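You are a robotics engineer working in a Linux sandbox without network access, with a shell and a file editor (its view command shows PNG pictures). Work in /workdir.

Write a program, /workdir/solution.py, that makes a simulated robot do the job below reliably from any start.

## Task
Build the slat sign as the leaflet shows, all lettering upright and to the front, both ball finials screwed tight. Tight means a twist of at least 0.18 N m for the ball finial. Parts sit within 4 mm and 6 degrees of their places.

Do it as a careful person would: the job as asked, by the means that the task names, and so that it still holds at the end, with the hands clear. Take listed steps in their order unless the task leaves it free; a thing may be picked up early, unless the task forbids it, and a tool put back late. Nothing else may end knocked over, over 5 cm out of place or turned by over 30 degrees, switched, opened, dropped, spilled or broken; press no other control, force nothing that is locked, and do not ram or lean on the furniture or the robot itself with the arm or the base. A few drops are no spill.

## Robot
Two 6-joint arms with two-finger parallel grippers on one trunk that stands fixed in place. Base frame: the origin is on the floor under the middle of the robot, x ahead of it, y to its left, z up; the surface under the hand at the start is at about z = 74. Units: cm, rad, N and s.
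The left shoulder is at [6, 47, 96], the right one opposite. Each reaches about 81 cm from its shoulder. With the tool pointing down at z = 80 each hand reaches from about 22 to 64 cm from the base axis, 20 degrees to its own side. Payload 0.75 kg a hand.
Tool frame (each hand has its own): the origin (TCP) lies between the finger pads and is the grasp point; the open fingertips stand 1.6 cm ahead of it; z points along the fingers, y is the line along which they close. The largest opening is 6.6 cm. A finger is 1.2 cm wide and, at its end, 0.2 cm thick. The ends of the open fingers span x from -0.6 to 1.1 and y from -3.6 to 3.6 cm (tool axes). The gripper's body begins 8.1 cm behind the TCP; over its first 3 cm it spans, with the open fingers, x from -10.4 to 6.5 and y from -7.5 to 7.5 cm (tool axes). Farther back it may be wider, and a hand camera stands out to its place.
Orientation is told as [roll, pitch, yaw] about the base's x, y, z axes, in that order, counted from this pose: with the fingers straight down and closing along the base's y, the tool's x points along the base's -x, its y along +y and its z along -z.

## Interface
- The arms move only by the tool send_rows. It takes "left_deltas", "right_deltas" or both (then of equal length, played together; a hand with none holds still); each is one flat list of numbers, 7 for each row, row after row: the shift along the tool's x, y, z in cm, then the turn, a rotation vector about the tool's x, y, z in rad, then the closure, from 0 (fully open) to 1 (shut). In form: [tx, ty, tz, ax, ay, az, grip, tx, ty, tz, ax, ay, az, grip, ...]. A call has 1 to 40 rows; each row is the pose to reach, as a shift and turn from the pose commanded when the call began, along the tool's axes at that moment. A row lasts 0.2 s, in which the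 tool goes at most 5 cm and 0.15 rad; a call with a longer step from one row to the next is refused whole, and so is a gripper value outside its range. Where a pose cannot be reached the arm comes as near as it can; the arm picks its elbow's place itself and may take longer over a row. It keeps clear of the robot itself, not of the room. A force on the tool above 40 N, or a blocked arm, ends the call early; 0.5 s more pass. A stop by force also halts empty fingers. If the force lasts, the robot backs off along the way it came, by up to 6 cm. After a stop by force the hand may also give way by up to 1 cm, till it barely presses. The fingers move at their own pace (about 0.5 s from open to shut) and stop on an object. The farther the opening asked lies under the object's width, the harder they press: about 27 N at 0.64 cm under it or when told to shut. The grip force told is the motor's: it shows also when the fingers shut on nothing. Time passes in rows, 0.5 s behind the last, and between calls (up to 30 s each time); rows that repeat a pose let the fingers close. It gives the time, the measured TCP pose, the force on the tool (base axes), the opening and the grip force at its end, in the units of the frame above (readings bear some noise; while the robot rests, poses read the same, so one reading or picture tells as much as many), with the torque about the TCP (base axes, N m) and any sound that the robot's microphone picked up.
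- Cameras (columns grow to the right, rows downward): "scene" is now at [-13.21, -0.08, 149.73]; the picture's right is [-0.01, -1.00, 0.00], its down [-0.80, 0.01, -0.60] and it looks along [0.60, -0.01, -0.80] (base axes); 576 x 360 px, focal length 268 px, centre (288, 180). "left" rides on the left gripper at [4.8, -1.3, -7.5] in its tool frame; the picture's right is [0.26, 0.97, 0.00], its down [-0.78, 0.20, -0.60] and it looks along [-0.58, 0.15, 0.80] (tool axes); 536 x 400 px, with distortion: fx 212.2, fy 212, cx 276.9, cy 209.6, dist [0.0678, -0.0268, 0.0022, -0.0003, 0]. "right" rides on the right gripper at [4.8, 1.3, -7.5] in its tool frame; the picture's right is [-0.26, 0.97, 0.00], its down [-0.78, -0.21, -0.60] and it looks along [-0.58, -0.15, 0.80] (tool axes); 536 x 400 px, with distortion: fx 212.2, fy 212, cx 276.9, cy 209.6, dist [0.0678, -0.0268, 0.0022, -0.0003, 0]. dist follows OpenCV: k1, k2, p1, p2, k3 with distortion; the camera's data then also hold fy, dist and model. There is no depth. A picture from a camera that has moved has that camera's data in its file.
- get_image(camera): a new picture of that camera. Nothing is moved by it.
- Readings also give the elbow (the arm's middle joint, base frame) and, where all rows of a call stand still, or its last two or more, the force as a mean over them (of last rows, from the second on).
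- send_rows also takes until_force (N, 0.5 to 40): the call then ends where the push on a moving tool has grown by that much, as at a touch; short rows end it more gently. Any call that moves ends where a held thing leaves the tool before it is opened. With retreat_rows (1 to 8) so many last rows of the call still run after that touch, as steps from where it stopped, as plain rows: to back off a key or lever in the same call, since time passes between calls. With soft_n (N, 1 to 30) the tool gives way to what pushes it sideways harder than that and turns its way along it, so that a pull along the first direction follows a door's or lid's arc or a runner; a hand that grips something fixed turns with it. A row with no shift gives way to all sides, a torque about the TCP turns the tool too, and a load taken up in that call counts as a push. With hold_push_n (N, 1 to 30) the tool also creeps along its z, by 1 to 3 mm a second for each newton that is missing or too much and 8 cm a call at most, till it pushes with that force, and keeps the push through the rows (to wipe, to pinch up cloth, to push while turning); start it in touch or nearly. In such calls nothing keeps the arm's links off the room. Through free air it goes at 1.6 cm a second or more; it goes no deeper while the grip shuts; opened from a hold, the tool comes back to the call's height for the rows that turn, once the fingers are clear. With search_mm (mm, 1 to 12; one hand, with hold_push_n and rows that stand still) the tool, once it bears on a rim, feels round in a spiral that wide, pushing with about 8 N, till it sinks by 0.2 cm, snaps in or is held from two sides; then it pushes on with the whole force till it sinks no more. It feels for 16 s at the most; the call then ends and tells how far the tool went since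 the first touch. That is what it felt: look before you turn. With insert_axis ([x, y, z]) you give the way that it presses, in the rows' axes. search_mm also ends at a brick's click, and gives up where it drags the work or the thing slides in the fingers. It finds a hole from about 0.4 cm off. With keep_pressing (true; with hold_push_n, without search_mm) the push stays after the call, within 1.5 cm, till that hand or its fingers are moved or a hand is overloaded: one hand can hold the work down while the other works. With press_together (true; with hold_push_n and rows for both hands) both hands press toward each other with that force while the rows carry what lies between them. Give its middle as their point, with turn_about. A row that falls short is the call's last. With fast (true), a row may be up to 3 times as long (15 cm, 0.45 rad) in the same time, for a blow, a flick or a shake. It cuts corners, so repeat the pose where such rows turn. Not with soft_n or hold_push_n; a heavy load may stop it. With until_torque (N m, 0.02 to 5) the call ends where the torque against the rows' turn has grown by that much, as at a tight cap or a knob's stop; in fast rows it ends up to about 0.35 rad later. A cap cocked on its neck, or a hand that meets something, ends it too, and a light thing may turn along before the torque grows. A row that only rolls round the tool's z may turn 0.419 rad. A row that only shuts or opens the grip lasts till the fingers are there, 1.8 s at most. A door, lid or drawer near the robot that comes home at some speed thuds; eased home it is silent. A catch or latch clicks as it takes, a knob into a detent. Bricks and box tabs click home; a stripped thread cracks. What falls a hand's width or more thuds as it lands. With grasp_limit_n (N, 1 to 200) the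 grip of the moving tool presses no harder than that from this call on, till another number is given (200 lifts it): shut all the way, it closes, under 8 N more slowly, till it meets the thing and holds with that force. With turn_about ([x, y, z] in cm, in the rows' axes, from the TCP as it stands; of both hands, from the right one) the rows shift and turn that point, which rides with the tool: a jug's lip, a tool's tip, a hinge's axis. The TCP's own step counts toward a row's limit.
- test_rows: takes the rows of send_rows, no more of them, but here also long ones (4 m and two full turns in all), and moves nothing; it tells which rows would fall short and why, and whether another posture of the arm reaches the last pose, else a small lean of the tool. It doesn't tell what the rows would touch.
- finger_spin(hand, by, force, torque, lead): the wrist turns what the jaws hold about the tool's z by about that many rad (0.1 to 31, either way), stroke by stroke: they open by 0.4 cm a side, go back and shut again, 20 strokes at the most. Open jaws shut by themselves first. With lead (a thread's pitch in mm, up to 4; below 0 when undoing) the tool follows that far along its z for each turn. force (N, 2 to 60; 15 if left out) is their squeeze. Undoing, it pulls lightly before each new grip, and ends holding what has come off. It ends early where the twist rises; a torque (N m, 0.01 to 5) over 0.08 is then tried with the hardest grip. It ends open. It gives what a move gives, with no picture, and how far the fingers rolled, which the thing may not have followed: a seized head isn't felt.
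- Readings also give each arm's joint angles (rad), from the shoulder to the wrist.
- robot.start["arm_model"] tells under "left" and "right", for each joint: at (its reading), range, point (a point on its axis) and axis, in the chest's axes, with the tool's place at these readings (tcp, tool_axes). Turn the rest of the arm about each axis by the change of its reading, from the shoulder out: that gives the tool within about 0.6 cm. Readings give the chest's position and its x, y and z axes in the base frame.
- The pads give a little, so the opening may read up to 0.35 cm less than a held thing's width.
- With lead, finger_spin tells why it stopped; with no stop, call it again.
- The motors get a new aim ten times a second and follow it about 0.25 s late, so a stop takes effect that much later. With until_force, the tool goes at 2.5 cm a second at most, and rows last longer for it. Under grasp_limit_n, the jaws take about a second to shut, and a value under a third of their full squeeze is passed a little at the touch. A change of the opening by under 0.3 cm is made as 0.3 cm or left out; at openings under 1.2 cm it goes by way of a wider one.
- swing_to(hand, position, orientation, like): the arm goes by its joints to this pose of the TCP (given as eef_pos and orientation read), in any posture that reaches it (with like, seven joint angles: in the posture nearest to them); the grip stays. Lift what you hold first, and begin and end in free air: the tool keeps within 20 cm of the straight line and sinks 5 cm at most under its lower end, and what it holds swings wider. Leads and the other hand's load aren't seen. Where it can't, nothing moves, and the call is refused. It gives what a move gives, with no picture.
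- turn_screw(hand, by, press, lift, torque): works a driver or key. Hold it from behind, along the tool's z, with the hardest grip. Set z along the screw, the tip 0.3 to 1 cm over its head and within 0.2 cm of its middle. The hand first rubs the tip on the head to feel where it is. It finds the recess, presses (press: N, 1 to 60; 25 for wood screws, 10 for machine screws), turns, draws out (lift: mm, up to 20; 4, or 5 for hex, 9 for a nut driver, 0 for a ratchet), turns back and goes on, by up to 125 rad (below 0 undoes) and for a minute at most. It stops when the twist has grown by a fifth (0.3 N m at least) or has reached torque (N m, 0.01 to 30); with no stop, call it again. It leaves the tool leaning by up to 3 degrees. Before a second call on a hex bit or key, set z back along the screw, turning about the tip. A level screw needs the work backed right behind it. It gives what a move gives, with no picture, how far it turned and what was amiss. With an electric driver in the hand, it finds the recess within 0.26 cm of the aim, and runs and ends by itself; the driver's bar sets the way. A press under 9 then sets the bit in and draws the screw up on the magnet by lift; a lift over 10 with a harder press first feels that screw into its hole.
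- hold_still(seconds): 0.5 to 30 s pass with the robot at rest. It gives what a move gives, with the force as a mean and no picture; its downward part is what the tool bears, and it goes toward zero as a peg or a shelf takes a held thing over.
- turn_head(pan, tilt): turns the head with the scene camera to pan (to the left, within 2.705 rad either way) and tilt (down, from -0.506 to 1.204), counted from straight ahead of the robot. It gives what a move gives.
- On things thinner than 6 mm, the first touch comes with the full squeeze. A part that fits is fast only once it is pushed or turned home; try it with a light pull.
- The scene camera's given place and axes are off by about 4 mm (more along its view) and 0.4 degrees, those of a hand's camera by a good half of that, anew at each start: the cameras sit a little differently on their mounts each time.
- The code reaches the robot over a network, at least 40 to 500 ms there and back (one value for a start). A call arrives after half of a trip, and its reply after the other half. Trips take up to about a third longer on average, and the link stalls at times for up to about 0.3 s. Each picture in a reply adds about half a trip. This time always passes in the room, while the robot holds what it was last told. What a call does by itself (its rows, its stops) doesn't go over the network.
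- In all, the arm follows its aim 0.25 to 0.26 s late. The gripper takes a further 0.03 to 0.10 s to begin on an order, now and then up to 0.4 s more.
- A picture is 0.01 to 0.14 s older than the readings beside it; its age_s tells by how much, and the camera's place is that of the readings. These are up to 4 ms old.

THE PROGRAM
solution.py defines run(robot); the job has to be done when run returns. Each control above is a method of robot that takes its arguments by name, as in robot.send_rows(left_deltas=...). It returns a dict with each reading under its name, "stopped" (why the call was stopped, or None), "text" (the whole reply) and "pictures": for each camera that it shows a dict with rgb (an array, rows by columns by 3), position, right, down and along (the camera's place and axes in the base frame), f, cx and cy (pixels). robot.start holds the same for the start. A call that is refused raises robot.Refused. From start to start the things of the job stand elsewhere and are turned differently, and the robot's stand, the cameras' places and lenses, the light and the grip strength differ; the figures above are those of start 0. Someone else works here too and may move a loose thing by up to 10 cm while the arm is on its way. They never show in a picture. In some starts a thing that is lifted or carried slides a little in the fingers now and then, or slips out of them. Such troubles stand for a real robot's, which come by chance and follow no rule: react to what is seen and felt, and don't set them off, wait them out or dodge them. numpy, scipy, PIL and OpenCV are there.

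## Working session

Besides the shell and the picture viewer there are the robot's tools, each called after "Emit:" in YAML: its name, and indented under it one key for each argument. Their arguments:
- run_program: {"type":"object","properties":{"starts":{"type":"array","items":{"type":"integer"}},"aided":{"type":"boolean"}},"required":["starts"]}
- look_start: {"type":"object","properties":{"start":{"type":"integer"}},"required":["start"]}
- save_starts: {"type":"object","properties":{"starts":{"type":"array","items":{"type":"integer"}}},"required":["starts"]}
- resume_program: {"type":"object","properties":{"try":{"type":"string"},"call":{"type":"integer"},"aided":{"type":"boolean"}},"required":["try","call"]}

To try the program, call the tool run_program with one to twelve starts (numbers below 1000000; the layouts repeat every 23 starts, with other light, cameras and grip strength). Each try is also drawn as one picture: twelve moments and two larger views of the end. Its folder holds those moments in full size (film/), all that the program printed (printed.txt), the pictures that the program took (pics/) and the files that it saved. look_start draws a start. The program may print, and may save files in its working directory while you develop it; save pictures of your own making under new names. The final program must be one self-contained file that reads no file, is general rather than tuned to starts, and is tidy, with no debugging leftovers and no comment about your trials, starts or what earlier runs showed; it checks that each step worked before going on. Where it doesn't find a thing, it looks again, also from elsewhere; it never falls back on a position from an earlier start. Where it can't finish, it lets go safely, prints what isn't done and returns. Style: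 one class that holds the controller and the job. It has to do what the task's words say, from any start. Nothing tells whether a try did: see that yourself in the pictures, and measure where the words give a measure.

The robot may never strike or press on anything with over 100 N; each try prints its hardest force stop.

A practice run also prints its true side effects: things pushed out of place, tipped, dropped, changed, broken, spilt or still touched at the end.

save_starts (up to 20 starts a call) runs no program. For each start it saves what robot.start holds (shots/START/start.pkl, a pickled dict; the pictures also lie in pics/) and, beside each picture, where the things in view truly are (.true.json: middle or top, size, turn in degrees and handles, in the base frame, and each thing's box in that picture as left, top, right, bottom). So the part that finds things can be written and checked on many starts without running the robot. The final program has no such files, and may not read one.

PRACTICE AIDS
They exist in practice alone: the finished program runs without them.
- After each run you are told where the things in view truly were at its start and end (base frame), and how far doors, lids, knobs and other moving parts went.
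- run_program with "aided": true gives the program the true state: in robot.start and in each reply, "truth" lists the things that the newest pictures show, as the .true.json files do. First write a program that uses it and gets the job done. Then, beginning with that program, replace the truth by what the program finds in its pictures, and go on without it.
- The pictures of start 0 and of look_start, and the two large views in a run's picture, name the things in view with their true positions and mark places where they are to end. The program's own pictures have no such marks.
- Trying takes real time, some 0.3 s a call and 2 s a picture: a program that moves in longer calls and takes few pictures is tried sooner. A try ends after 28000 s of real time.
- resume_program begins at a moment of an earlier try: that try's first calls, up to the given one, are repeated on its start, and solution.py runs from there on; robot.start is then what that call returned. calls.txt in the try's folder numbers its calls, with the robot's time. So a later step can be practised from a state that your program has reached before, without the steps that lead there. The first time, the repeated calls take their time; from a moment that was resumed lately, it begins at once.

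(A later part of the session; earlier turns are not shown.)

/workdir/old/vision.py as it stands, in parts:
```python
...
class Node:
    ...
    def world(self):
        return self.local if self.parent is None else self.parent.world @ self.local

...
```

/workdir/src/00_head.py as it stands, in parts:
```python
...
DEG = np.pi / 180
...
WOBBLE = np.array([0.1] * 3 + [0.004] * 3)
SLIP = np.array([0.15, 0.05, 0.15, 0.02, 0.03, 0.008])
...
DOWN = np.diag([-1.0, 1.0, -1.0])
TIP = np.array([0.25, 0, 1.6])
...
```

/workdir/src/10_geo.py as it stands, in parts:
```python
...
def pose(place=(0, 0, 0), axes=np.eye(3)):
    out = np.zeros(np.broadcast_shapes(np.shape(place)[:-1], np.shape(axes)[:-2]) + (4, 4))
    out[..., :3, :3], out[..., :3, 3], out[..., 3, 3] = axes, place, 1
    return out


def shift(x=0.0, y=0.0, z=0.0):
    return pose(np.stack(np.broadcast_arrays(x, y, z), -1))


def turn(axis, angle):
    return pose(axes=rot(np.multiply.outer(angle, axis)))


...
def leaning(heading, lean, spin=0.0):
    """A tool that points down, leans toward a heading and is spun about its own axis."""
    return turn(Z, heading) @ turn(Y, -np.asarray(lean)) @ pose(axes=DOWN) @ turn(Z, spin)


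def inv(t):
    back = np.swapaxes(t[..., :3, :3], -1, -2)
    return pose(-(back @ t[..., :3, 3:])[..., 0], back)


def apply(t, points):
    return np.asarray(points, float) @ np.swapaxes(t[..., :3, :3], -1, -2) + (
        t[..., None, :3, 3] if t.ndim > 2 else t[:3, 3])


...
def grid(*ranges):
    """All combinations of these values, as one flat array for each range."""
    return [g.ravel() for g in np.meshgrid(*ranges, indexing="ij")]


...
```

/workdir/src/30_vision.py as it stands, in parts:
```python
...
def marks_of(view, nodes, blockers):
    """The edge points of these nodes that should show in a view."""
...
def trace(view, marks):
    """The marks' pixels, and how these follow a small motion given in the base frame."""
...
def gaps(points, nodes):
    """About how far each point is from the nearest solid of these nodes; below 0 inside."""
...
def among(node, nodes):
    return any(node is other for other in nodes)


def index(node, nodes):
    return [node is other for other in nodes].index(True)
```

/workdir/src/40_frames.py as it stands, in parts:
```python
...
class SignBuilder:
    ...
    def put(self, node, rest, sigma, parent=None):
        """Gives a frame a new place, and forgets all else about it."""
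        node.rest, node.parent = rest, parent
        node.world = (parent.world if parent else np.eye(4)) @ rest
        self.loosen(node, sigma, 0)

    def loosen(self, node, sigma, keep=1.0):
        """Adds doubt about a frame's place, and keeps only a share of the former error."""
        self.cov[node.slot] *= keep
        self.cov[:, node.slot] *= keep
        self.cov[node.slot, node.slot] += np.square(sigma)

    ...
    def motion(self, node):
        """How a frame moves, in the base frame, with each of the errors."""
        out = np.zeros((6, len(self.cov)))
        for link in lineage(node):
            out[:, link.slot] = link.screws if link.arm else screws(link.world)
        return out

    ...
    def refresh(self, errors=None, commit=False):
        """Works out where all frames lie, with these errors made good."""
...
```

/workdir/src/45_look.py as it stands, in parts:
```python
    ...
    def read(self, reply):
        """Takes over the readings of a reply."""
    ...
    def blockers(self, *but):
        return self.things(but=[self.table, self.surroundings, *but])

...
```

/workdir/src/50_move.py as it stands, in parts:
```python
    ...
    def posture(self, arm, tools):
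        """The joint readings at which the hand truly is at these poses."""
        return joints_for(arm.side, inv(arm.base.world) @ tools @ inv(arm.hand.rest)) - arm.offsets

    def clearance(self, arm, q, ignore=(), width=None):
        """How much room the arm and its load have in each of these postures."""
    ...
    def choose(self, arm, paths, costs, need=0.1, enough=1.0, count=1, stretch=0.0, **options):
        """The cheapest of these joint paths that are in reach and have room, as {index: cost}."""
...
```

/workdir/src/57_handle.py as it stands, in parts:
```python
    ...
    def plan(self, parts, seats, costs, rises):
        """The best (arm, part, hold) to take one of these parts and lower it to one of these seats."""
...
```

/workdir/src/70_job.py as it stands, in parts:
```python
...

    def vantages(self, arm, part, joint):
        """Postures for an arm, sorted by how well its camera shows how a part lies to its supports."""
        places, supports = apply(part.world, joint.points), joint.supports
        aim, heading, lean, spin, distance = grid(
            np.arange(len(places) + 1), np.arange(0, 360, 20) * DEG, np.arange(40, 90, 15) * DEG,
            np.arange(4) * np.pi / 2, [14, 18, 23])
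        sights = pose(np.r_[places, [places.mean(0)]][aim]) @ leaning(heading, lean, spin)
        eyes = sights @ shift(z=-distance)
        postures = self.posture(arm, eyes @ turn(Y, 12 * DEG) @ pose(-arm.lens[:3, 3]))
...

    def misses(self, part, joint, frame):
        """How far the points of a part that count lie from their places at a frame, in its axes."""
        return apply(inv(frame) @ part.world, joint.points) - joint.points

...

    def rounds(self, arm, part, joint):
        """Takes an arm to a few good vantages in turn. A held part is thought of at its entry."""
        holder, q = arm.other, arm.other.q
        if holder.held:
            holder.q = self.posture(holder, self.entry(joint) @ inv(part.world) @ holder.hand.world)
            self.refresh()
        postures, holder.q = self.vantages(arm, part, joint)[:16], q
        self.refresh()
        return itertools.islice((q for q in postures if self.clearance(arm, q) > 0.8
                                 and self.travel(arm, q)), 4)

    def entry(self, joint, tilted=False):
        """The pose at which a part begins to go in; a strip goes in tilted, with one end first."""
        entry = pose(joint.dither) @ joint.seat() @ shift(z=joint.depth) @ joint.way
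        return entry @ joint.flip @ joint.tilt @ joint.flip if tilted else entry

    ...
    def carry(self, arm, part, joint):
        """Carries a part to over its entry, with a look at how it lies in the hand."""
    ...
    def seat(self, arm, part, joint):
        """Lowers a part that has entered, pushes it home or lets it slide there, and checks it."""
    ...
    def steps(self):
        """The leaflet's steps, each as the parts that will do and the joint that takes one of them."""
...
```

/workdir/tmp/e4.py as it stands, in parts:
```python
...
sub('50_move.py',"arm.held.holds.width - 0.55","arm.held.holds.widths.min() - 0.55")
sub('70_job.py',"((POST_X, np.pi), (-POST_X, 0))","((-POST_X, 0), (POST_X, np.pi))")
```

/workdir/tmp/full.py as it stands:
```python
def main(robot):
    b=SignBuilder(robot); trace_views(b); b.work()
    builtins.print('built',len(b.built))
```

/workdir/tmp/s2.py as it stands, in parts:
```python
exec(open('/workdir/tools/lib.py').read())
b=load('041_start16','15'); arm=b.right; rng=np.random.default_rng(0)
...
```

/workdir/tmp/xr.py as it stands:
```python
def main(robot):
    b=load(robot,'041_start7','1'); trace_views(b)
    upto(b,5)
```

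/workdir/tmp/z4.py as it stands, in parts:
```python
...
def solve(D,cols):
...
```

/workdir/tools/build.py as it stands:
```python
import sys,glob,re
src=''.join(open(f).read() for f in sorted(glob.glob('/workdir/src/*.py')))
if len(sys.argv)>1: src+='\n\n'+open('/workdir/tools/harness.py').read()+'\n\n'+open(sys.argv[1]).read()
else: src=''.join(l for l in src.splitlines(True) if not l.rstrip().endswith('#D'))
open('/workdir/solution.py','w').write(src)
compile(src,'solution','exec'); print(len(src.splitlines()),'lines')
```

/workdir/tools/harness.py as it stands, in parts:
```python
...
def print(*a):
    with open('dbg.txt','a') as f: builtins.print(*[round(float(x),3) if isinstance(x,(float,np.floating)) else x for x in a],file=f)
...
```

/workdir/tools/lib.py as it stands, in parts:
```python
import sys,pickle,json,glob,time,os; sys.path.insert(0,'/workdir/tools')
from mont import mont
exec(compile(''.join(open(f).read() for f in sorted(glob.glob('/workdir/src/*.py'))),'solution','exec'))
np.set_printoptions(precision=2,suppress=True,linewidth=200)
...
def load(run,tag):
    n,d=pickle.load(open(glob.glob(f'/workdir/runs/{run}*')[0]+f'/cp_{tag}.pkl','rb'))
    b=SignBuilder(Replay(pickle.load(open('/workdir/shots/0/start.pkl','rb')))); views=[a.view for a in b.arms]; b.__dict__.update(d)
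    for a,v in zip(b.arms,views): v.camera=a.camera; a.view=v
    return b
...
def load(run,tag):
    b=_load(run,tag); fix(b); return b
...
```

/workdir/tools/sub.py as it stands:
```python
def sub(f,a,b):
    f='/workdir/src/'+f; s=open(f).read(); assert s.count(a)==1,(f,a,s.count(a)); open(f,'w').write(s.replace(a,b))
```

```bash
cd /workdir; python tools/steps.py 044_start7; awk '/checkpoint 2 /,/checkpoint 4 /' runs/044_start7/dbg.txt | sed 's/  */ /g; s/array//g' | cut -c1-170 | head -70
```

```text
== 044_start7
2 @281 s0 post left in 1 [0.58] dn0.3 af0.0/1
3 @327 s3 spacer right in 0 [1.04 2.3] dn0.2 af0.0/0
4 @378 s1 green slat left in 0 [1.9 0.67] dn0.1 af0.0/0
5 @426 s2 spacer right in 0 [0.8 2.09] dn0.2 af0.1/0
== checkpoint 2 call 281 cpu 12
plan spacer right [-3.8 0. 0.15 -3.05 0. 0.73] 30.178
# 286 near spacer 11 (2, ([0.7 , 0.85, 0.91, 0.96, 0.96]), ([ 78, 30, 140, 155, 164]))
# 288 near spacer 4.5 (1, ([0.64, 0.77, 0.93, 0.94, 0.7 ]), ([ 69, 54, 107, 102, 76]))
take spacer right short [0.03 0.06 0.04] width 0.7 22.9
# 293 held 0.7 [0.22 0.01 1.54 0. 0.01 0. ] (0, ([0.76]), ([42]))
# 295 seen 2 [[-0.07, 0.26, 26.16], [-0.15, 0.03, 24.51]] [2.41 1.03 1.45] (4, ([0.71, 0.73, 0. ]), ([40, 60, 0]))
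vantage [1.05 1.85] [0, 0, 70, 180, 14]
 suspect ['grasp'] [ 0 94 160] [0. 0.61 0.75] [0.85 0.6 0.75] [([-0.1 , -0.01, 0.26, 0.01, -0.11, -0.01])]
# 299 seen 3 [[-0.28, 0.01, 27.1], [-0.67, -0.09, 23.51]] [2.85 0.94 0.56] (4, ([0.86, 0.59, 0.75]), ([ 48, 94, 160]))
 suspect ['grasp'] [31 21 0] [0.26 0.75 0. ] [0.7 0.77 0. ] [([-0.29, 0.02, 0.02, 0. , 0.08, 0. ])]
# 301 seen 2 [[-0.03, 0.24, 22.17], [-0.03, 0.18, 22.6]] [4.38 0.79 1.27] (2, ([0.71, 0.8 , 0. ]), ([28, 19, 0]))
# 302 seen 3 [[-0.15, 0.18, 22.64], [-0.19, 0.22, 21.44]] [0.28 0.74 0.31] (15, ([0.76, 0.68, 0.74]), ([ 29, 94, 157]))
# 306 seen 2 [[0.11, 0.22, 22.52], [0.07, 0.26, 21.45]] [0.59 0.67 0.44] (1, ([0.62, 0.79, 0. ]), ([30, 18, 0]))
# 307 seen 3 [[0.11, 0.22, 22.5], [0.07, 0.24, 21.43]] [0.26 0.73 0.29] (1, ([0.76, 0.65, 0.77]), ([ 31, 95, 158]))
# 309 seen 2 [[0.12, 0.21, 22.52], [0.09, 0.21, 21.46]] [0.55 0.65 0.38] (0, ([0.64, 0.83, 0. ]), ([31, 18, 0]))
# 310 seen 3 [[0.12, 0.21, 22.52], [0.08, 0.21, 21.46]] [0.26 0.71 0.28] (0, ([0.78, 0.62, 0.75]), ([ 31, 95, 158]))
# 312 seen 2 [[0.08, 0.24, 22.59], [0.05, 0.23, 21.5]] [0.56 0.63 0.39] (0, ([0.67, 0.79, 0. ]), ([30, 19, 0]))
# 313 seen 3 [[0.08, 0.24, 22.57], [0.05, 0.23, 21.49]] [0.26 0.69 0.27] (1, ([0.78, 0.64, 0.76]), ([ 30, 95, 157]))
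 path [ 0.01 -0.09 0.13] [2.2, 3.1, 1.4]
 path [-0.05 -0.11 -0.09] [-0.1, 0.8, 1.5]
 path [ 0. -0.01 -0.07] [3.3, 7.1, -0.1]
 path [-0.05 -0.13 -0.09] [0.8, 0.9, 2.1]
 suspect ['hand', 'hand', 'foot'] [150 95 146] [0.69 0.62 0.66] [0.7 0.66 0.76] [([-0.11, 0.02, -0.04, -0. , 0. , 0. ]), ([ 0.07, -0.13, 0.19, 0. , -0. , -0. ]), ([ 0. , 
# 318 seen 3 [[0.03, 0.19, 17.66], [-0.02, 0.11, 16.4]] [2.14 1.83 0.75] (3, ([0.69, 0.66, 0.76]), ([153, 96, 149]))
in 0 [1.04 2.3 ]
down [0.0, -0.5, 2.0] [[-0.16, -0.03, 0.07], [-0.16, 0.07, 0.0]]
# 323 seen 1 [[-0.05, 0.11, 7.2], [-0.05, 0.24, 7.13]] [2.54 1.6 1.52] (0, ([0.72, 0.26, 0. ]), ([29, 2, 0]))
home [[-0.05, 0.11, -0.0], [-0.05, 0.24, -0.07]]
vantage [1.45 1.55] [0, 40, 40, 0, 23]
after [-0.01 0.01 -0.04 -0.39 0.11 0.04]
== checkpoint 3 call 327 cpu 33
plan green slat left [-3.8 0. 1.7 -3.09 0. -0. ] 30.06
# 333 near green slat 11 (3, ([0.94, 0.92, 0.92, 0.81, 0.89]), ([163, 163, 145, 19, 98]))
# 335 near green slat 4.5 (3, ([0.84, 0.92, 0.87, 0.87, 0.81]), ([ 83, 115, 107, 32, 78]))
take green slat left short [ 0.09 -0.13 0.12] width 0.7 22.9
 suspect ['grasp'] [44] [0.74] [0.85] [([ 0.25, 0.05, 0.31, 0.02, -0.01, 0. ])]
# 341 held 0.7 [ 0.26 0.04 1.95 0.01 -0. 0. ] (2, ([0.84]), ([47]))
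# 343 seen 2 [[-0.25, -0.24, 24.1], [-0.26, -0.1, 24.65]] [4.55 1.12 1.71] (1, ([0.85, 0.66, 0. ]), ([48, 12, 0]))
vantage [0.89 1.54] [1, 0, 70, 180, 14]
# 347 seen 3 [[-0.24, -0.39, 24.49], [-0.25, -0.19, 25.04]] [4.5 1.05 0.35] (9, ([0.47, 0.7 , 0.71]), ([ 5, 60, 140]))
# 350 seen 2 [[0.02, 0.11, 20.6], [-0.03, 0.12, 21.86]] [4.49 1.05 0.89] (0, ([0.8 , 0.53, 0. ]), ([48, 8, 0]))
# 351 seen 3 [[0.06, 0.16, 20.66], [0.03, 0.21, 21.78]] [0.82 0.81 0.25] (2, ([0.87, 0.64, 0.72]), ([ 28, 66, 141]))
# 354 seen 2 [[0.0, 0.1, 20.78], [-0.04, 0.16, 21.94]] [0.93 0.87 0.38] (0, ([0.82, 0.56, 0. ]), ([46, 9, 0]))
# 355 seen 3 [[-0.01, 0.11, 20.79], [-0.04, 0.21, 21.93]] [0.8 0.79 0.26] (1, ([0.85, 0.64, 0.71]), ([ 23, 68, 144]))
# 358 seen 2 [[-0.07, 0.03, 20.77], [-0.1, 0.12, 21.89]] [0.91 0.85 0.4 ] (0, ([0.81, 0.57, 0. ]), ([46, 9, 0]))
# 359 seen 3 [[-0.04, 0.03, 20.76], [-0.08, 0.15, 21.88]] [0.8 0.78 0.26] (0, ([0.89, 0.63, 0.71]), ([ 24, 74, 146]))
# 363 seen 2 [[0.02, 0.01, 20.81], [-0.02, 0.12, 22.01]] [0.91 0.84 0.42] (0, ([0.81, 0.67, 0. ]), ([49, 8, 0]))
# 364 seen 3 [[0.03, 0.01, 20.8], [-0.02, 0.15, 21.99]] [0.82 0.77 0.26] (1, ([0.84, 0.63, 0.7 ]), ([ 22, 76, 146]))
 path [-0.01 0.05 -0.15] [3.2, -5.0, 0.9]
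 path [-0.05 -0. -0.03] [0.2, 0.1, 1.1]
 path [-0.08 0.07 0.02] [3.0, -6.5, 0.9]
 path [-0.09 0.05 -0.16] [2.7, -2.8, 0.7]
# 369 seen 3 [[-0.17, 0.12, 16.0], [-0.21, 0.23, 17.23]] [0.68 0.74 0.28] (8, ([0.82, 0.55, 0.7 ]), ([156, 35, 146]))
in 0 [1.9 0.67]
down [-0.1, -0.7, 1.6] [[0.03, -0.01, -0.06], [0.03, -0.03, 0.0]]
# 374 seen 2 [[0.02, 0.06, 8.52], [0.02, 0.07, 8.46]] [1.75 0.65 1.35] (1, ([0.86, 0.52, 0. ]), ([53, 5, 0]))
home [[0.01, 0.07, -0.08], [0.01, 0.07, -0.14]]
vantage [1.34 1.45] [0, 240, 55, 90, 18]
after [ 0. 0.02 0.03 0.18 -0.02 -0.02]
== checkpoint 4 call 378 cpu 46
```

```bash
cd /workdir && cat > tmp/ed.py <<'E'
import sys,re; sys.path.insert(0,'/workdir/tools')
from sub import sub
J='70_job.py'; f='/workdir/src/'+J; s=open(f).read()
a=s.index('    def vantages('); b=s.index('    def misses(')
s=s[:a]+'''    def doubt_after_look(self, arm, part, joint):
        """The variance that a picture from an arm would leave in how a part lies to its supports."""
        nodes = [part, *joint.supports]
        motions = np.array([self.motion(node) for node in nodes]) - self.motion(arm.camera)
        misses = np.concatenate([
            np.c_[np.eye(3), np.cross(place, np.eye(3))] * [[1], [1], [0.5]]
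            @ (motions[0] - motions[1 + np.argmin([gaps(place, [node]) for node in nodes[1:]])])
            for place in apply(part.world, joint.points)])
        marks, rows = marks_of(arm.view, nodes, self.blockers()), np.zeros((0, len(self.cov)))
        if len(marks.owner):
            rows = np.einsum("nk,nka,nam->nm", marks.normals * np.sqrt(marks.trust)[:, None],
                             trace(arm.view, marks)[1], motions[marks.owner], optimize=True)
        across = misses @ self.cov @ rows.T
        return np.trace(misses @ self.cov @ misses.T - across @ np.linalg.solve(
            np.eye(len(rows)) + rows @ self.cov @ rows.T, across.T))

    def vantages(self, arm, part, joint):
        """Postures for an arm, sorted by how well they show a part; a held one also when it has entered."""
        holder, stops, goal = arm.other, [arm.other.q], part.world
        if holder.held:
            goal = shift(z=joint.path[-1][2]) @ self.entry(joint)
            stops.append(self.posture(holder, goal @ inv(part.world) @ holder.hand.world))
        places = apply((part.world + goal) / 2, joint.points)
        aim, heading, lean, spin, distance = grid(
            np.arange(len(places) + 1), np.arange(0, 360, 20) * DEG, np.arange(40, 90, 15) * DEG,
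            np.arange(4) * np.pi / 2, [14, 18, 23])
        eyes = pose(np.r_[places, [places.mean(0)]][aim]) @ leaning(heading, lean, spin) @ shift(z=-distance)
        postures = self.posture(arm, eyes @ turn(Y, 12 * DEG) @ pose(-arm.lens[:3, 3]))
        costs = (0.1 * distance + 0.5 * np.abs(postures[:, [3, 5]]).sum(1) + 3 * self.random.random(len(aim))
                 + np.maximum(10 - gaps(eyes[:, :3, 3], [part, *joint.supports]), 0))
        options = list(self.choose(arm, postures[:, None], costs, need=1.2, enough=2, count=30)) #D
        postures = postures[list(self.choose(arm, postures[:, None], costs, need=1.2, enough=2, count=30))]
        q, cov, doubts = arm.q, self.cov.copy(), np.zeros(len(postures))
        for node in (arm.hand, holder.hand):
            self.loosen(node, WOBBLE)
        for holder.q, (k, arm.q) in itertools.product(stops, enumerate(postures)):
            self.refresh()
            doubts[k] += self.doubt_after_look(arm, part, joint) + (self.clearance(arm, arm.q)[0] < 0.5)
        arm.q, holder.q, self.cov = q, stops[0], cov
        self.refresh()
        if options: print('vantage', np.sqrt(np.sort(doubts)[[0, len(doubts) // 2]] / len(places) / len(stops)) * 10, [round(v[options[np.argmin(doubts)]]) for v in (aim, heading / DEG, lean / DEG, spin / DEG, distance)]) #D
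        return postures[np.argsort(doubts)]

'''+s[b:]
a=s.index('    def rounds('); b=s.index('    def entry(')
s=s[:a]+'''    def rounds(self, arm, part, joint):
        """Takes an arm to a few of the best vantages in turn."""
        return itertools.islice((q for q in self.vantages(arm, part, joint)[:12] if self.travel(arm, q)), 4)

'''+s[b:]
open(f,'w').write(s)
E
python tmp/ed.py; cat > tmp/v1.py <<'E'
exec(open('/workdir/tools/lib.py').read())
for run,tag,k in(('041_start7','2',2),('041_start8','15',15),('041_start8','13',13),('041_start8','haul',0)):
    b=load(run,tag)
    for i,(parts,joint) in enumerate(b.steps()):
        if i==k: break
    parts=[p for p in parts if not among(p,b.built)]; drops=joint.ways[:,2,3]
    for a in b.arms: a.q=b.posture(a,pose((24,52*a.side,107),DOWN))
    b.refresh()
    arm,part,hold=b.plan(parts,joint.seat()@joint.ways,3*drops,joint.rise-drops)
    arm.q=b.posture(arm,part.world@hold.taken[2]); b.put(arm.grasp,pose(TIP),SLIP,arm.hand); b.put(part,inv(hold.held[2]@pose(TIP)),0,arm.grasp); arm.held,arm.hold=part,hold; b.refresh()
    def travel(a,q): a.q=q; b.refresh(); return True
    b.travel=travel; b.watch=lambda *a:None; b.carry(arm,part,joint)
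    t=time.time(); print(len(b.vantages(arm.other,part,joint)),time.time()-t)
E
python tmp/v1.py && python tools/build.py tmp/full.py
```

```text
plan spacer right [-3.8   0.    0.15 -3.09  0.    0.55] 29.096268330595457
vantage [2.79 3.07] [0, 0, 70, 180, 18]
30 1.415034532546997
plan red star right [ 0.    0.    1.3  -3.11  0.    0.41] 1.113720116338028
vantage [1.26 1.86] [1, 340, 70, 180, 14]
30 0.6843099594116211
plan finial left [-0.15  0.    0.75  0.    3.14  0.  ] 0.0
vantage [1.09 1.71] [0, 120, 55, 180, 18]
30 1.000009298324585
plan post left [ 0.    0.7  12.   -1.82  1.82  0.66] 2.7925268031909294
vantage [1.22 1.66] [0, 100, 55, 90, 14]
30 0.9901547431945801
2229 lines
```

Emit:
run_program:
  starts: [19,1,10,17,20,21,22,7,9,12,16,18]

```text
start 19: the program ran to its end; ended at 4582 s after 2442 calls; force stops 0; side effects: none; picture: runs/045_start19/film.png
truly, at the start (base frame, cm): sign foot middle [60.8, -7.3, 75.8], turned -114.0 degrees; grooved post middle [72.7, 20.0, 86.5], turned -91.0 degrees; grooved post middle [72.5, 12.0, 86.5], turned 89.0 degrees; spacer strip middle [39.2, -34.2, 75.6], turned -91.0 degrees; green slat middle [42.3, 11.9, 75.9], turned -79.0 degrees; spacer strip middle [43.1, -34.2, 75.6], turned -91.0 degrees; blue slat middle [30.5, 9.6, 75.9], turned -79.0 degrees; spacer strip middle [47.0, -34.3, 75.6], turned -91.0 degrees; white slat middle [46.2, 12.7, 75.9], turned -79.0 degrees; spacer strip middle [50.9, -34.4, 75.6], turned -91.0 degrees; yellow slat middle [34.5, 10.4, 75.9], turned -79.0 degrees; spacer strip middle [54.8, -34.4, 75.6], turned -91.0 degrees; red slat middle [38.4, 11.2, 75.9], turned -79.0 degrees; cross rail middle [35.2, -18.2, 74.7], turned 10.0 degrees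; red star middle [64.5, -31.1, 77.3], turned -93.0 degrees; white star middle [64.1, -38.0, 77.3], turned -93.0 degrees
truly, at the end (base frame, cm): sign foot middle [24.0, -2.9, 75.8], turned -89.0 degrees; grooved post middle [23.9, 6.1, 86.9], turned -89.0 degrees; grooved post middle [24.2, -11.8, 86.9], turned 91.0 degrees; spacer strip middle [24.0, -2.8, 89.0], turned -89.0 degrees; green slat middle [24.1, -2.8, 79.8], turned -89.0 degrees; spacer strip middle [24.0, -2.8, 92.7], turned -89.0 degrees; blue slat middle [24.1, -2.9, 83.5], turned -89.0 degrees; spacer strip middle [24.0, -2.8, 85.4], turned -89.0 degrees; white slat middle [24.0, -2.8, 87.2], turned -89.0 degrees; spacer strip middle [24.1, -2.9, 81.7], turned -89.0 degrees; yellow slat middle [24.0, -2.8, 90.9], turned -89.0 degrees; spacer strip middle [24.1, -2.8, 78.0], turned 91.0 degrees; red slat middle [24.0, -2.8, 94.6], turned -89.0 degrees; cross rail middle [24.2, -2.9, 97.1], turned 91.0 degrees; red star middle [24.0, 1.9, 99.2], turned -90.0 degrees; white star middle [24.1, -2.9, 99.2], turned -90.0 degrees
built 18

start 1: the program ran to its end; ended at 8225 s after 3928 calls; force stops 0; side effects: none; picture: runs/045_start1/film.png
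truly, at the start (base frame, cm): sign foot middle [61.6, -6.3, 75.8], turned 67.0 degrees; grooved post middle [65.9, 20.2, 86.5], turned -71.0 degrees; grooved post middle [68.4, 12.6, 86.5], turned 109.0 degrees; spacer strip middle [43.0, -34.2, 75.6], turned -104.0 degrees; green slat middle [47.8, 17.4, 75.9], turned -80.0 degrees; spacer strip middle [46.8, -35.1, 75.6], turned -104.0 degrees; blue slat middle [36.0, 15.4, 75.9], turned -80.0 degrees; spacer strip middle [50.6, -36.1, 75.6], turned -104.0 degrees; white slat middle [51.8, 18.1, 75.9], turned -80.0 degrees; spacer strip middle [54.4, -37.0, 75.6], turned -104.0 degrees; yellow slat middle [39.9, 16.1, 75.9], turned -80.0 degrees; spacer strip middle [58.2, -38.0, 75.6], turned -104.0 degrees; red slat middle [43.9, 16.7, 75.9], turned -80.0 degrees; cross rail middle [24.6, -18.7, 74.7], turned 102.0 degrees; red star middle [65.3, -31.0, 77.3], turned -90.0 degrees; white star middle [65.4, -38.0, 77.3], turned -90.0 degrees
truly, at the end (base frame, cm): sign foot middle [26.9, -1.6, 75.8], turned -86.0 degrees; grooved post middle [26.3, 7.3, 86.9], turned -86.0 degrees; grooved post middle [27.6, -10.5, 86.9], turned 94.0 degrees; spacer strip middle [26.9, -1.5, 89.0], turned -86.0 degrees; green slat middle [26.9, -1.6, 79.8], turned -86.0 degrees; spacer strip middle [26.9, -1.5, 92.7], turned -86.0 degrees; blue slat middle [27.0, -1.6, 83.5], turned -86.0 degrees; spacer strip middle [26.9, -1.5, 85.3], turned 94.0 degrees; white slat middle [27.0, -1.5, 87.2], turned -86.0 degrees; spacer strip middle [26.9, -1.5, 78.0], turned -86.0 degrees; yellow slat middle [26.9, -1.5, 90.9], turned -86.0 degrees; spacer strip middle [27.0, -1.5, 81.7], turned -86.0 degrees; red slat middle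 [26.9, -1.5, 94.6], turned -86.0 degrees; cross rail middle [27.1, -1.6, 97.1], turned 94.0 degrees; red star middle [26.7, 3.1, 99.2], turned -86.0 degrees; white star middle [27.0, -1.7, 99.2], turned -86.0 degrees
built 18

start 10: the program ran to its end; ended at 6395 s after 3163 calls; force stops 0; side effects: slat star white is still touched; picture: runs/045_start10/film.png
truly, at the start (base frame, cm): sign foot middle [56.6, -5.0, 75.8], turned -94.0 degrees; grooved post middle [68.4, 22.1, 86.5], turned -78.0 degrees; grooved post middle [70.1, 14.3, 86.5], turned 102.0 degrees; spacer strip middle [43.0, -36.5, 75.6], turned -71.0 degrees; green slat middle [51.8, 17.0, 75.9], turned -85.0 degrees; spacer strip middle [46.7, -35.2, 75.6], turned -71.0 degrees; blue slat middle [39.8, 15.9, 75.9], turned -85.0 degrees; spacer strip middle [50.4, -33.9, 75.6], turned -71.0 degrees; white slat middle [55.8, 17.3, 75.9], turned -85.0 degrees; spacer strip middle [54.1, -32.7, 75.6], turned -71.0 degrees; yellow slat middle [43.8, 16.3, 75.9], turned -85.0 degrees; spacer strip middle [57.8, -31.4, 75.6], turned -71.0 degrees; red slat middle [47.8, 16.6, 75.9], turned -85.0 degrees; cross rail middle [29.8, -9.6, 74.7], turned -81.0 degrees; red star middle [64.5, -31.1, 77.3], turned -90.0 degrees; white star middle [64.6, -38.1, 77.3], turned -90.0 degrees
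truly, at the end (base frame, cm): sign foot middle [30.8, 0.5, 75.8], turned -89.0 degrees; grooved post middle [30.7, 9.3, 86.9], turned -89.0 degrees; grooved post middle [31.0, -8.4, 86.9], turned 90.0 degrees; spacer strip middle [30.8, 0.4, 81.7], turned -89.0 degrees; green slat middle [30.8, 0.4, 79.8], turned -89.0 degrees; spacer strip middle [30.8, 0.5, 92.7], turned -89.0 degrees; blue slat middle [30.8, 0.5, 83.5], turned -89.0 degrees; spacer strip middle [30.8, 0.5, 89.0], turned -89.0 degrees; white slat middle [30.8, 0.5, 87.2], turned -89.0 degrees; spacer strip middle [30.8, 0.5, 78.0], turned -89.0 degrees; yellow slat middle [30.8, 0.5, 90.9], turned -89.0 degrees; spacer strip middle [30.8, 0.5, 85.3], turned -89.0 degrees; red slat middle [30.8, 0.5, 94.6], turned -89.0 degrees; cross rail middle [30.9, 0.4, 97.1], turned 91.0 degrees; red star middle [30.8, 5.2, 99.2], turned -89.0 degrees; white star middle [0.0, -21.7, 85.9], turned 151.0 degrees
built 16

start 17: the program ran to its end; ended at 4042 s after 2010 calls; force stops 0; side effects: none; picture: runs/045_start17/film.png
truly, at the start (base frame, cm): sign foot middle [60.6, -6.6, 75.8], turned -111.0 degrees; grooved post middle [69.6, 22.0, 86.5], turned -102.0 degrees; grooved post middle [67.9, 14.2, 86.5], turned 78.0 degrees; spacer strip middle [37.3, -31.4, 75.6], turned -105.0 degrees; green slat middle [53.0, 17.7, 75.9], turned -89.0 degrees; spacer strip middle [41.1, -32.4, 75.6], turned -105.0 degrees; blue slat middle [41.0, 17.6, 75.9], turned -89.0 degrees; spacer strip middle [44.8, -33.4, 75.6], turned -105.0 degrees; white slat middle [57.0, 17.8, 75.9], turned -89.0 degrees; spacer strip middle [48.6, -34.4, 75.6], turned -105.0 degrees; yellow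 slat middle [45.0, 17.6, 75.9], turned -89.0 degrees; spacer strip middle [52.4, -35.5, 75.6], turned -105.0 degrees; red slat middle [49.0, 17.7, 75.9], turned -89.0 degrees; cross rail middle [47.1, -4.9, 74.7], turned -95.0 degrees; red star middle [58.6, -29.6, 77.3], turned -90.0 degrees; white star middle [58.6, -36.5, 77.3], turned -90.0 degrees
truly, at the end (base frame, cm): sign foot middle [33.1, -0.1, 75.8], turned -92.0 degrees; grooved post middle [33.4, 8.8, 86.9], turned -93.0 degrees; grooved post middle [32.9, -9.0, 86.9], turned 89.0 degrees; spacer strip middle [33.1, -0.1, 92.7], turned 88.0 degrees; green slat middle [33.1, -0.1, 79.8], turned -91.0 degrees; spacer strip middle [33.2, -0.1, 81.7], turned -92.0 degrees; blue slat middle [33.1, -0.1, 83.5], turned -92.0 degrees; spacer strip middle [33.1, -0.2, 89.0], turned -92.0 degrees; white slat middle [33.1, -0.1, 87.2], turned -92.0 degrees; spacer strip middle [33.2, -0.1, 78.0], turned -92.0 degrees; yellow slat middle [33.1, -0.1, 90.9], turned -92.0 degrees; spacer strip middle [33.1, -0.2, 85.3], turned -92.0 degrees; red slat middle [33.1, -0.2, 94.6], turned -92.0 degrees; cross rail middle [33.1, -0.2, 97.1], turned -92.0 degrees; red star middle [58.6, -29.6, 77.3], turned -90.0 degrees; white star middle [58.6, -36.5, 77.3], turned -90.0 degrees
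built 14

start 20: the program ran to its end; ended at 3503 s after 1892 calls; force stops 0; side effects: none; picture: runs/045_start20/film.png
truly, at the start (base frame, cm): sign foot middle [57.5, -7.3, 75.8], turned -102.0 degrees; grooved post middle [70.2, 22.5, 86.5], turned -60.0 degrees; grooved post middle [74.2, 15.6, 86.5], turned 120.0 degrees; spacer strip middle [30.1, -24.1, 75.6], turned -96.0 degrees; green slat middle [53.0, 16.4, 75.9], turned -95.0 degrees; spacer strip middle [33.9, -24.5, 75.6], turned -96.0 degrees; blue slat middle [41.0, 17.5, 75.9], turned -95.0 degrees; spacer strip middle [37.8, -24.9, 75.6], turned -96.0 degrees; white slat middle [57.0, 16.1, 75.9], turned -95.0 degrees; spacer strip middle [41.7, -25.3, 75.6], turned -96.0 degrees; yellow slat middle [45.0, 17.1, 75.9], turned -95.0 degrees; spacer strip middle [45.6, -25.8, 75.6], turned -96.0 degrees; red slat middle [49.0, 16.8, 75.9], turned -95.0 degrees; cross rail middle [28.5, -2.8, 74.7], turned 56.0 degrees; red star middle [61.3, -30.0, 77.3], turned -88.0 degrees; white star middle [61.6, -37.0, 77.3], turned -88.0 degrees
truly, at the end (base frame, cm): sign foot middle [29.6, 0.2, 75.8], turned -101.0 degrees; grooved post middle [31.4, 8.9, 86.9], turned -103.0 degrees; grooved post middle [27.9, -8.6, 86.9], turned 78.0 degrees; spacer strip middle [29.6, 0.3, 78.0], turned 79.0 degrees; green slat middle [29.7, 0.2, 79.8], turned -101.0 degrees; spacer strip middle [29.7, 0.1, 85.4], turned 79.0 degrees; blue slat middle [29.7, 0.1, 83.5], turned -101.0 degrees; spacer strip middle [29.6, 0.2, 81.7], turned -101.0 degrees; white slat middle [29.7, 0.2, 87.2], turned -101.0 degrees; spacer strip middle [29.6, 0.1, 92.7], turned -101.0 degrees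; yellow slat middle [29.6, 0.1, 90.9], turned -101.0 degrees; spacer strip middle [29.6, 0.1, 89.0], turned -101.0 degrees; red slat middle [29.6, 0.2, 94.6], turned -101.0 degrees; cross rail middle [29.6, 0.2, 97.1], turned 78.0 degrees; red star middle [30.6, 4.9, 99.2], turned -102.0 degrees; white star middle [29.6, 0.1, 99.2], turned -101.0 degrees
built 18

start 21: the program ran to its end; ended at 2871 s after 1188 calls; force stops 0; side effects: none; picture: runs/045_start21/film.png
truly, at the start (base frame, cm): sign foot middle [59.7, 3.8, 75.8], turned 75.0 degrees; grooved post middle [67.6, 31.2, 86.5], turned -70.0 degrees; grooved post middle [70.4, 23.7, 86.5], turned 110.0 degrees; spacer strip middle [34.1, -20.3, 75.6], turned -109.0 degrees; green slat middle [55.2, 26.9, 75.9], turned -88.0 degrees; spacer strip middle [37.8, -21.6, 75.6], turned -109.0 degrees; blue slat middle [43.2, 26.4, 75.9], turned -88.0 degrees; spacer strip middle [41.4, -22.9, 75.6], turned -109.0 degrees; white slat middle [59.2, 27.1, 75.9], turned -88.0 degrees; spacer strip middle [45.1, -24.2, 75.6], turned -109.0 degrees; yellow slat middle [47.2, 26.6, 75.9], turned -88.0 degrees; spacer strip middle [48.8, -25.5, 75.6], turned -109.0 degrees; red slat middle [51.2, 26.7, 75.9], turned -88.0 degrees; cross rail middle [48.6, 3.1, 74.7], turned -91.0 degrees; red star middle [59.9, -26.3, 77.3], turned -80.0 degrees; white star middle [61.1, -33.2, 77.3], turned -80.0 degrees
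truly, at the end (base frame, cm): sign foot middle [32.4, 0.8, 75.8], turned -87.0 degrees; grooved post middle [32.0, 9.7, 86.9], turned -87.0 degrees; grooved post middle [32.9, -8.0, 86.9], turned 93.0 degrees; spacer strip middle [32.4, 0.8, 89.0], turned -87.0 degrees; green slat middle [32.5, 0.9, 79.8], turned -87.0 degrees; spacer strip middle [32.4, 0.8, 85.3], turned 93.0 degrees; blue slat middle [32.4, 0.8, 83.5], turned -87.0 degrees; spacer strip middle [32.4, 0.9, 81.7], turned -87.0 degrees; white slat middle [32.4, 0.8, 87.2], turned -87.0 degrees; spacer strip middle [32.4, 0.8, 92.7], turned -87.0 degrees; yellow slat middle [32.4, 0.8, 90.9], turned -87.0 degrees; spacer strip middle [32.5, 0.9, 78.0], turned -87.0 degrees; red slat middle [32.4, 0.8, 94.6], turned -87.0 degrees; cross rail middle [32.5, 0.8, 97.1], turned 93.0 degrees; red star middle [59.9, -26.3, 77.3], turned -80.0 degrees; white star middle [61.1, -33.2, 77.3], turned -80.0 degrees
built 13

start 22: the program ran to its end; ended at 1118 s after 470 calls; force stops 0; side effects: truck fender1 was pushed out of place; truck cab was pushed out of place; truck hood was pushed out of place; picture: runs/045_start22/film.png
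truly, at the start (base frame, cm): sign foot middle [55.2, 3.6, 75.8], turned -94.0 degrees; grooved post middle [71.6, 27.8, 86.5], turned -86.0 degrees; grooved post middle [72.2, 19.8, 86.5], turned 94.0 degrees; spacer strip middle [40.0, -27.0, 75.6], turned -79.0 degrees; green slat middle [49.2, 28.4, 75.9], turned -84.0 degrees; spacer strip middle [43.8, -26.3, 75.6], turned -79.0 degrees; blue slat middle [37.3, 27.1, 75.9], turned -84.0 degrees; spacer strip middle [47.6, -25.5, 75.6], turned -79.0 degrees; white slat middle [53.2, 28.8, 75.9], turned -84.0 degrees; spacer strip middle [51.5, -24.8, 75.6], turned -79.0 degrees; yellow slat middle [41.3, 27.5, 75.9], turned -84.0 degrees; spacer strip middle [55.3, -24.1, 75.6], turned -79.0 degrees; red slat middle [45.2, 27.9, 75.9], turned -84.0 degrees; cross rail middle [36.3, 5.6, 74.7], turned -94.0 degrees; red star middle [64.2, -24.9, 77.3], turned -98.0 degrees; white star middle [63.2, -31.8, 77.3], turned -98.0 degrees
truly, at the end (base frame, cm): sign foot middle [46.2, 20.8, 75.8], turned -80.0 degrees; grooved post middle [44.8, 29.6, 86.9], turned -80.0 degrees; grooved post middle [47.8, 12.0, 86.9], turned 100.0 degrees; spacer strip middle [34.5, -39.7, 74.4], turned -59.0 degrees; green slat middle [62.8, -4.0, 74.4], turned 166.0 degrees; spacer strip middle [43.8, -26.3, 75.6], turned -79.0 degrees; blue slat middle [39.2, 44.1, 75.9], turned -81.0 degrees; spacer strip middle [47.6, -25.5, 75.6], turned -79.0 degrees; white slat middle [55.6, 42.0, 75.9], turned -82.0 degrees; spacer strip middle [51.5, -24.8, 75.6], turned -79.0 degrees; yellow slat middle [43.3, 44.4, 75.9], turned -79.0 degrees; spacer strip middle [46.3, 20.8, 78.0], turned -80.0 degrees; red slat middle [47.8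, 40.9, 75.9], turned -81.0 degrees; cross rail middle [27.9, 36.5, 74.7], turned -90.0 degrees; red star middle [64.2, -24.9, 77.3], turned -98.0 degrees; white star middle [63.2, -31.8, 77.3], turned -98.0 degrees
built 3

start 7: the program ran to its end; ended at 5265 s after 2481 calls; force stops 0; side effects: none; picture: runs/045_start7/film.png
truly, at the start (base frame, cm): sign foot middle [56.8, -12.2, 75.8], turned -38.0 degrees; grooved post middle [66.4, 18.6, 86.5], turned -58.0 degrees; grooved post middle [70.7, 11.9, 86.5], turned 122.0 degrees; spacer strip middle [40.4, -38.0, 75.6], turned -79.0 degrees; green slat middle [53.3, 9.0, 75.9], turned -93.0 degrees; spacer strip middle [44.2, -37.3, 75.6], turned -79.0 degrees; blue slat middle [41.3, 9.8, 75.9], turned -93.0 degrees; spacer strip middle [48.0, -36.5, 75.6], turned -79.0 degrees; white slat middle [57.3, 8.8, 75.9], turned -93.0 degrees; spacer strip middle [51.9, -35.8, 75.6], turned -79.0 degrees; yellow slat middle [45.3, 9.5, 75.9], turned -93.0 degrees; spacer strip middle [55.7, -35.1, 75.6], turned -79.0 degrees; red slat middle [49.3, 9.3, 75.9], turned -93.0 degrees; cross rail middle [28.2, -12.8, 74.7], turned -54.0 degrees; red star middle [63.3, -35.9, 77.3], turned -91.0 degrees; white star middle [63.1, -42.8, 77.3], turned -91.0 degrees
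truly, at the end (base frame, cm): sign foot middle [28.4, -1.8, 75.8], turned -84.0 degrees; grooved post middle [27.6, 7.0, 86.9], turned -86.0 degrees; grooved post middle [29.4, -10.7, 86.9], turned 96.0 degrees; spacer strip middle [28.5, -1.9, 89.0], turned -84.0 degrees; green slat middle [28.5, -1.8, 79.8], turned -84.0 degrees; spacer strip middle [28.5, -1.8, 92.7], turned -84.0 degrees; blue slat middle [28.5, -1.9, 83.5], turned -84.0 degrees; spacer strip middle [28.5, -1.8, 81.7], turned -84.0 degrees; white slat middle [28.5, -1.8, 87.2], turned -84.0 degrees; spacer strip middle [28.5, -1.9, 85.3], turned 96.0 degrees; yellow slat middle [28.5, -1.7, 90.9], turned -84.0 degrees; spacer strip middle [28.5, -1.7, 78.0], turned -84.0 degrees; red slat middle [28.5, -1.8, 94.6], turned -84.0 degrees; cross rail middle [28.6, -1.8, 97.1], turned 96.0 degrees; red star middle [63.3, -35.9, 77.3], turned -91.0 degrees; white star middle [63.1, -42.8, 77.3], turned -91.0 degrees
built 14

start 9: the program ran to its end; ended at 4839 s after 2408 calls; force stops 0; side effects: none; picture: runs/045_start9/film.png
truly, at the start (base frame, cm): sign foot middle [58.4, -6.9, 75.8], turned -83.0 degrees; grooved post middle [75.7, 20.9, 86.5], turned -114.0 degrees; grooved post middle [72.4, 13.6, 86.5], turned 66.0 degrees; spacer strip middle [35.6, -32.1, 75.6], turned -85.0 degrees; green slat middle [57.8, 16.1, 75.9], turned -104.0 degrees; spacer strip middle [39.5, -31.8, 75.6], turned -85.0 degrees; blue slat middle [46.2, 19.0, 75.9], turned -104.0 degrees; spacer strip middle [43.4, -31.5, 75.6], turned -85.0 degrees; white slat middle [61.7, 15.1, 75.9], turned -104.0 degrees; spacer strip middle [47.3, -31.2, 75.6], turned -85.0 degrees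; yellow slat middle [50.1, 18.0, 75.9], turned -104.0 degrees; spacer strip middle [51.2, -30.8, 75.6], turned -85.0 degrees; red slat middle [54.0, 17.1, 75.9], turned -104.0 degrees; cross rail middle [47.5, -5.3, 74.7], turned -88.0 degrees; red star middle [60.5, -33.4, 77.3], turned -103.0 degrees; white star middle [59.0, -40.2, 77.3], turned -103.0 degrees
truly, at the end (base frame, cm): sign foot middle [33.3, -1.3, 75.8], turned -93.0 degrees; grooved post middle [33.8, 7.6, 86.9], turned -95.0 degrees; grooved post middle [32.9, -10.2, 86.9], turned 87.0 degrees; spacer strip middle [33.3, -1.2, 78.0], turned -93.0 degrees; green slat middle [33.3, -1.2, 79.9], turned -93.0 degrees; spacer strip middle [33.3, -1.3, 81.7], turned -93.0 degrees; blue slat middle [33.3, -1.3, 83.5], turned -93.0 degrees; spacer strip middle [33.3, -1.4, 85.4], turned -93.0 degrees; white slat middle [33.3, -1.3, 87.2], turned -93.0 degrees; spacer strip middle [33.3, -1.3, 89.1], turned -93.0 degrees; yellow slat middle [33.3, -1.3, 90.9], turned -93.0 degrees; spacer strip middle [33.3, -1.3, 92.7], turned -93.0 degrees; red slat middle [33.3, -1.3, 94.6], turned -93.0 degrees; cross rail middle [33.3, -1.3, 97.1], turned 87.0 degrees; red star middle [33.5, 3.4, 99.2], turned -93.0 degrees; white star middle [53.7, -44.0, 76.6], turned 0.0 degrees
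built 16

start 12: the program ran to its end; ended at 2545 s after 1163 calls; force stops 0; side effects: none; picture: runs/045_start12/film.png
truly, at the start (base frame, cm): sign foot middle [59.4, 4.2, 75.8], turned -81.0 degrees; grooved post middle [72.0, 29.0, 86.5], turned -124.0 degrees; grooved post middle [67.6, 22.4, 86.5], turned 56.0 degrees; spacer strip middle [35.7, -19.3, 75.6], turned -103.0 degrees; green slat middle [51.8, 27.4, 75.9], turned -83.0 degrees; spacer strip middle [39.5, -20.2, 75.6], turned -103.0 degrees; blue slat middle [39.9, 25.9, 75.9], turned -83.0 degrees; spacer strip middle [43.3, -21.0, 75.6], turned -103.0 degrees; white slat middle [55.7, 27.9, 75.9], turned -83.0 degrees; spacer strip middle [47.2, -21.9, 75.6], turned -103.0 degrees; yellow slat middle [43.8, 26.4, 75.9], turned -83.0 degrees; spacer strip middle [51.0, -22.7, 75.6], turned -103.0 degrees; red slat middle [47.8, 26.9, 75.9], turned -83.0 degrees; cross rail middle [47.8, 1.6, 74.7], turned -92.0 degrees; red star middle [58.7, -27.1, 77.3], turned -102.0 degrees; white star middle [57.2, -33.9, 77.3], turned -102.0 degrees
truly, at the end (base frame, cm): sign foot middle [31.8, 1.5, 75.8], turned -88.0 degrees; grooved post middle [31.6, 10.4, 86.9], turned -89.0 degrees; grooved post middle [32.2, -7.3, 86.9], turned 92.0 degrees; spacer strip middle [31.8, 1.5, 78.0], turned 92.0 degrees; green slat middle [31.9, 1.6, 79.8], turned -88.0 degrees; spacer strip middle [31.9, 1.5, 85.4], turned -88.0 degrees; blue slat middle [31.9, 1.5, 83.5], turned -88.0 degrees; spacer strip middle [31.9, 1.6, 92.7], turned -88.0 degrees; white slat middle [31.9, 1.6, 87.2], turned -88.0 degrees; spacer strip middle [31.9, 1.6, 89.0], turned 92.0 degrees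; yellow slat middle [31.9, 1.5, 90.9], turned -88.0 degrees; spacer strip middle [31.9, 1.5, 81.7], turned -88.0 degrees; red slat middle [31.9, 1.6, 94.6], turned -88.0 degrees; cross rail middle [31.9, 1.5, 97.1], turned -88.0 degrees; red star middle [58.7, -27.1, 77.3], turned -102.0 degrees; white star middle [57.2, -33.9, 77.3], turned -102.0 degrees
built 14

start 16: the program ran to its end; ended at 5993 s after 3069 calls; force stops 0; side effects: none; picture: runs/045_start16/film.png
truly, at the start (base frame, cm): sign foot middle [58.2, -4.8, 75.8], turned -93.0 degrees; grooved post middle [68.9, 19.8, 86.5], turned -62.0 degrees; grooved post middle [72.6, 12.7, 86.5], turned 118.0 degrees; spacer strip middle [43.0, -28.7, 75.6], turned -90.0 degrees; green slat middle [56.6, 18.4, 75.9], turned -82.0 degrees; spacer strip middle [46.9, -28.7, 75.6], turned -90.0 degrees; blue slat middle [44.7, 16.7, 75.9], turned -82.0 degrees; spacer strip middle [50.8, -28.7, 75.6], turned -90.0 degrees; white slat middle [60.5, 19.0, 75.9], turned -82.0 degrees; spacer strip middle [54.7, -28.6, 75.6], turned -90.0 degrees; yellow slat middle [48.7, 17.3, 75.9], turned -82.0 degrees; spacer strip middle [58.6, -28.6, 75.6], turned -90.0 degrees; red slat middle [52.6, 17.8, 75.9], turned -82.0 degrees; cross rail middle [30.3, -7.8, 74.7], turned -80.0 degrees; red star middle [63.8, -35.1, 77.3], turned -91.0 degrees; white star middle [63.6, -42.0, 77.3], turned -91.0 degrees
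truly, at the end (base frame, cm): sign foot middle [33.2, -0.9, 75.8], turned -94.0 degrees; grooved post middle [33.9, 8.0, 86.9], turned -96.0 degrees; grooved post middle [32.6, -9.7, 86.9], turned 86.0 degrees; spacer strip middle [33.2, -0.9, 81.7], turned -94.0 degrees; green slat middle [33.3, -0.9, 79.8], turned -94.0 degrees; spacer strip middle [33.3, -0.9, 92.7], turned -94.0 degrees; blue slat middle [33.3, -0.9, 83.5], turned -94.0 degrees; spacer strip middle [33.3, -0.9, 85.3], turned -94.0 degrees; white slat middle [33.3, -0.9, 87.2], turned -94.0 degrees; spacer strip middle [33.3, -0.9, 89.0], turned -94.0 degrees; yellow slat middle [33.3, -0.9, 90.9], turned -94.0 degrees; spacer strip middle [33.3, -0.8, 78.0], turned -94.0 degrees; red slat middle [33.3, -0.9, 94.6], turned -94.0 degrees; cross rail middle [33.3, -0.9, 97.1], turned -94.0 degrees; red star middle [63.8, -35.1, 77.3], turned -91.0 degrees; white star middle [63.6, -42.0, 77.3], turned -91.0 degrees
built 14

start 18: the program ran to its end; ended at 3778 s after 1822 calls; force stops 0; side effects: none; picture: runs/045_start18/film.png
truly, at the start (base frame, cm): sign foot middle [31.0, 13.1, 75.8], turned 90.0 degrees; grooved post middle [71.2, 24.2, 86.5], turned -83.0 degrees; grooved post middle [72.2, 16.3, 86.5], turned 97.0 degrees; spacer strip middle [39.1, -29.2, 75.6], turned -68.0 degrees; green slat middle [54.7, 17.8, 75.9], turned -90.0 degrees; spacer strip middle [42.8, -27.8, 75.6], turned -68.0 degrees; blue slat middle [42.7, 17.8, 75.9], turned -90.0 degrees; spacer strip middle [46.4, -26.3, 75.6], turned -68.0 degrees; white slat middle [58.7, 17.7, 75.9], turned -90.0 degrees; spacer strip middle [50.0, -24.9, 75.6], turned -68.0 degrees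; yellow slat middle [46.7, 17.8, 75.9], turned -90.0 degrees; spacer strip middle [53.6, -23.4, 75.6], turned -68.0 degrees; red slat middle [50.7, 17.8, 75.9], turned -90.0 degrees; cross rail middle [47.1, -3.2, 74.7], turned -93.0 degrees; red star middle [61.1, -26.2, 77.3], turned -89.0 degrees; white star middle [61.2, -33.1, 77.3], turned -89.0 degrees
truly, at the end (base frame, cm): sign foot middle [31.1, -0.3, 75.8], turned -95.0 degrees; grooved post middle [32.0, 8.6, 86.9], turned -96.0 degrees; grooved post middle [30.3, -9.1, 86.9], turned 84.0 degrees; spacer strip middle [31.2, -0.3, 78.0], turned -95.0 degrees; green slat middle [31.1, -0.4, 79.8], turned -95.0 degrees; spacer strip middle [31.1, -0.2, 92.7], turned 85.0 degrees; blue slat middle [31.1, -0.3, 83.5], turned -95.0 degrees; spacer strip middle [31.1, -0.3, 89.0], turned -95.0 degrees; white slat middle [31.1, -0.3, 87.2], turned -95.0 degrees; spacer strip middle [31.2, -0.3, 85.3], turned 85.0 degrees; yellow slat middle [31.1, -0.2, 90.9], turned -95.0 degrees; spacer strip middle [31.1, -0.3, 81.7], turned 85.0 degrees; red slat middle [31.1, -0.2, 94.6], turned -95.0 degrees; cross rail middle [31.2, -0.4, 97.1], turned -95.0 degrees; red star middle [31.6, 4.4, 99.2], turned -95.0 degrees; white star middle [26.6, -44.9, 74.4], turned -85.0 degrees
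built 16
```

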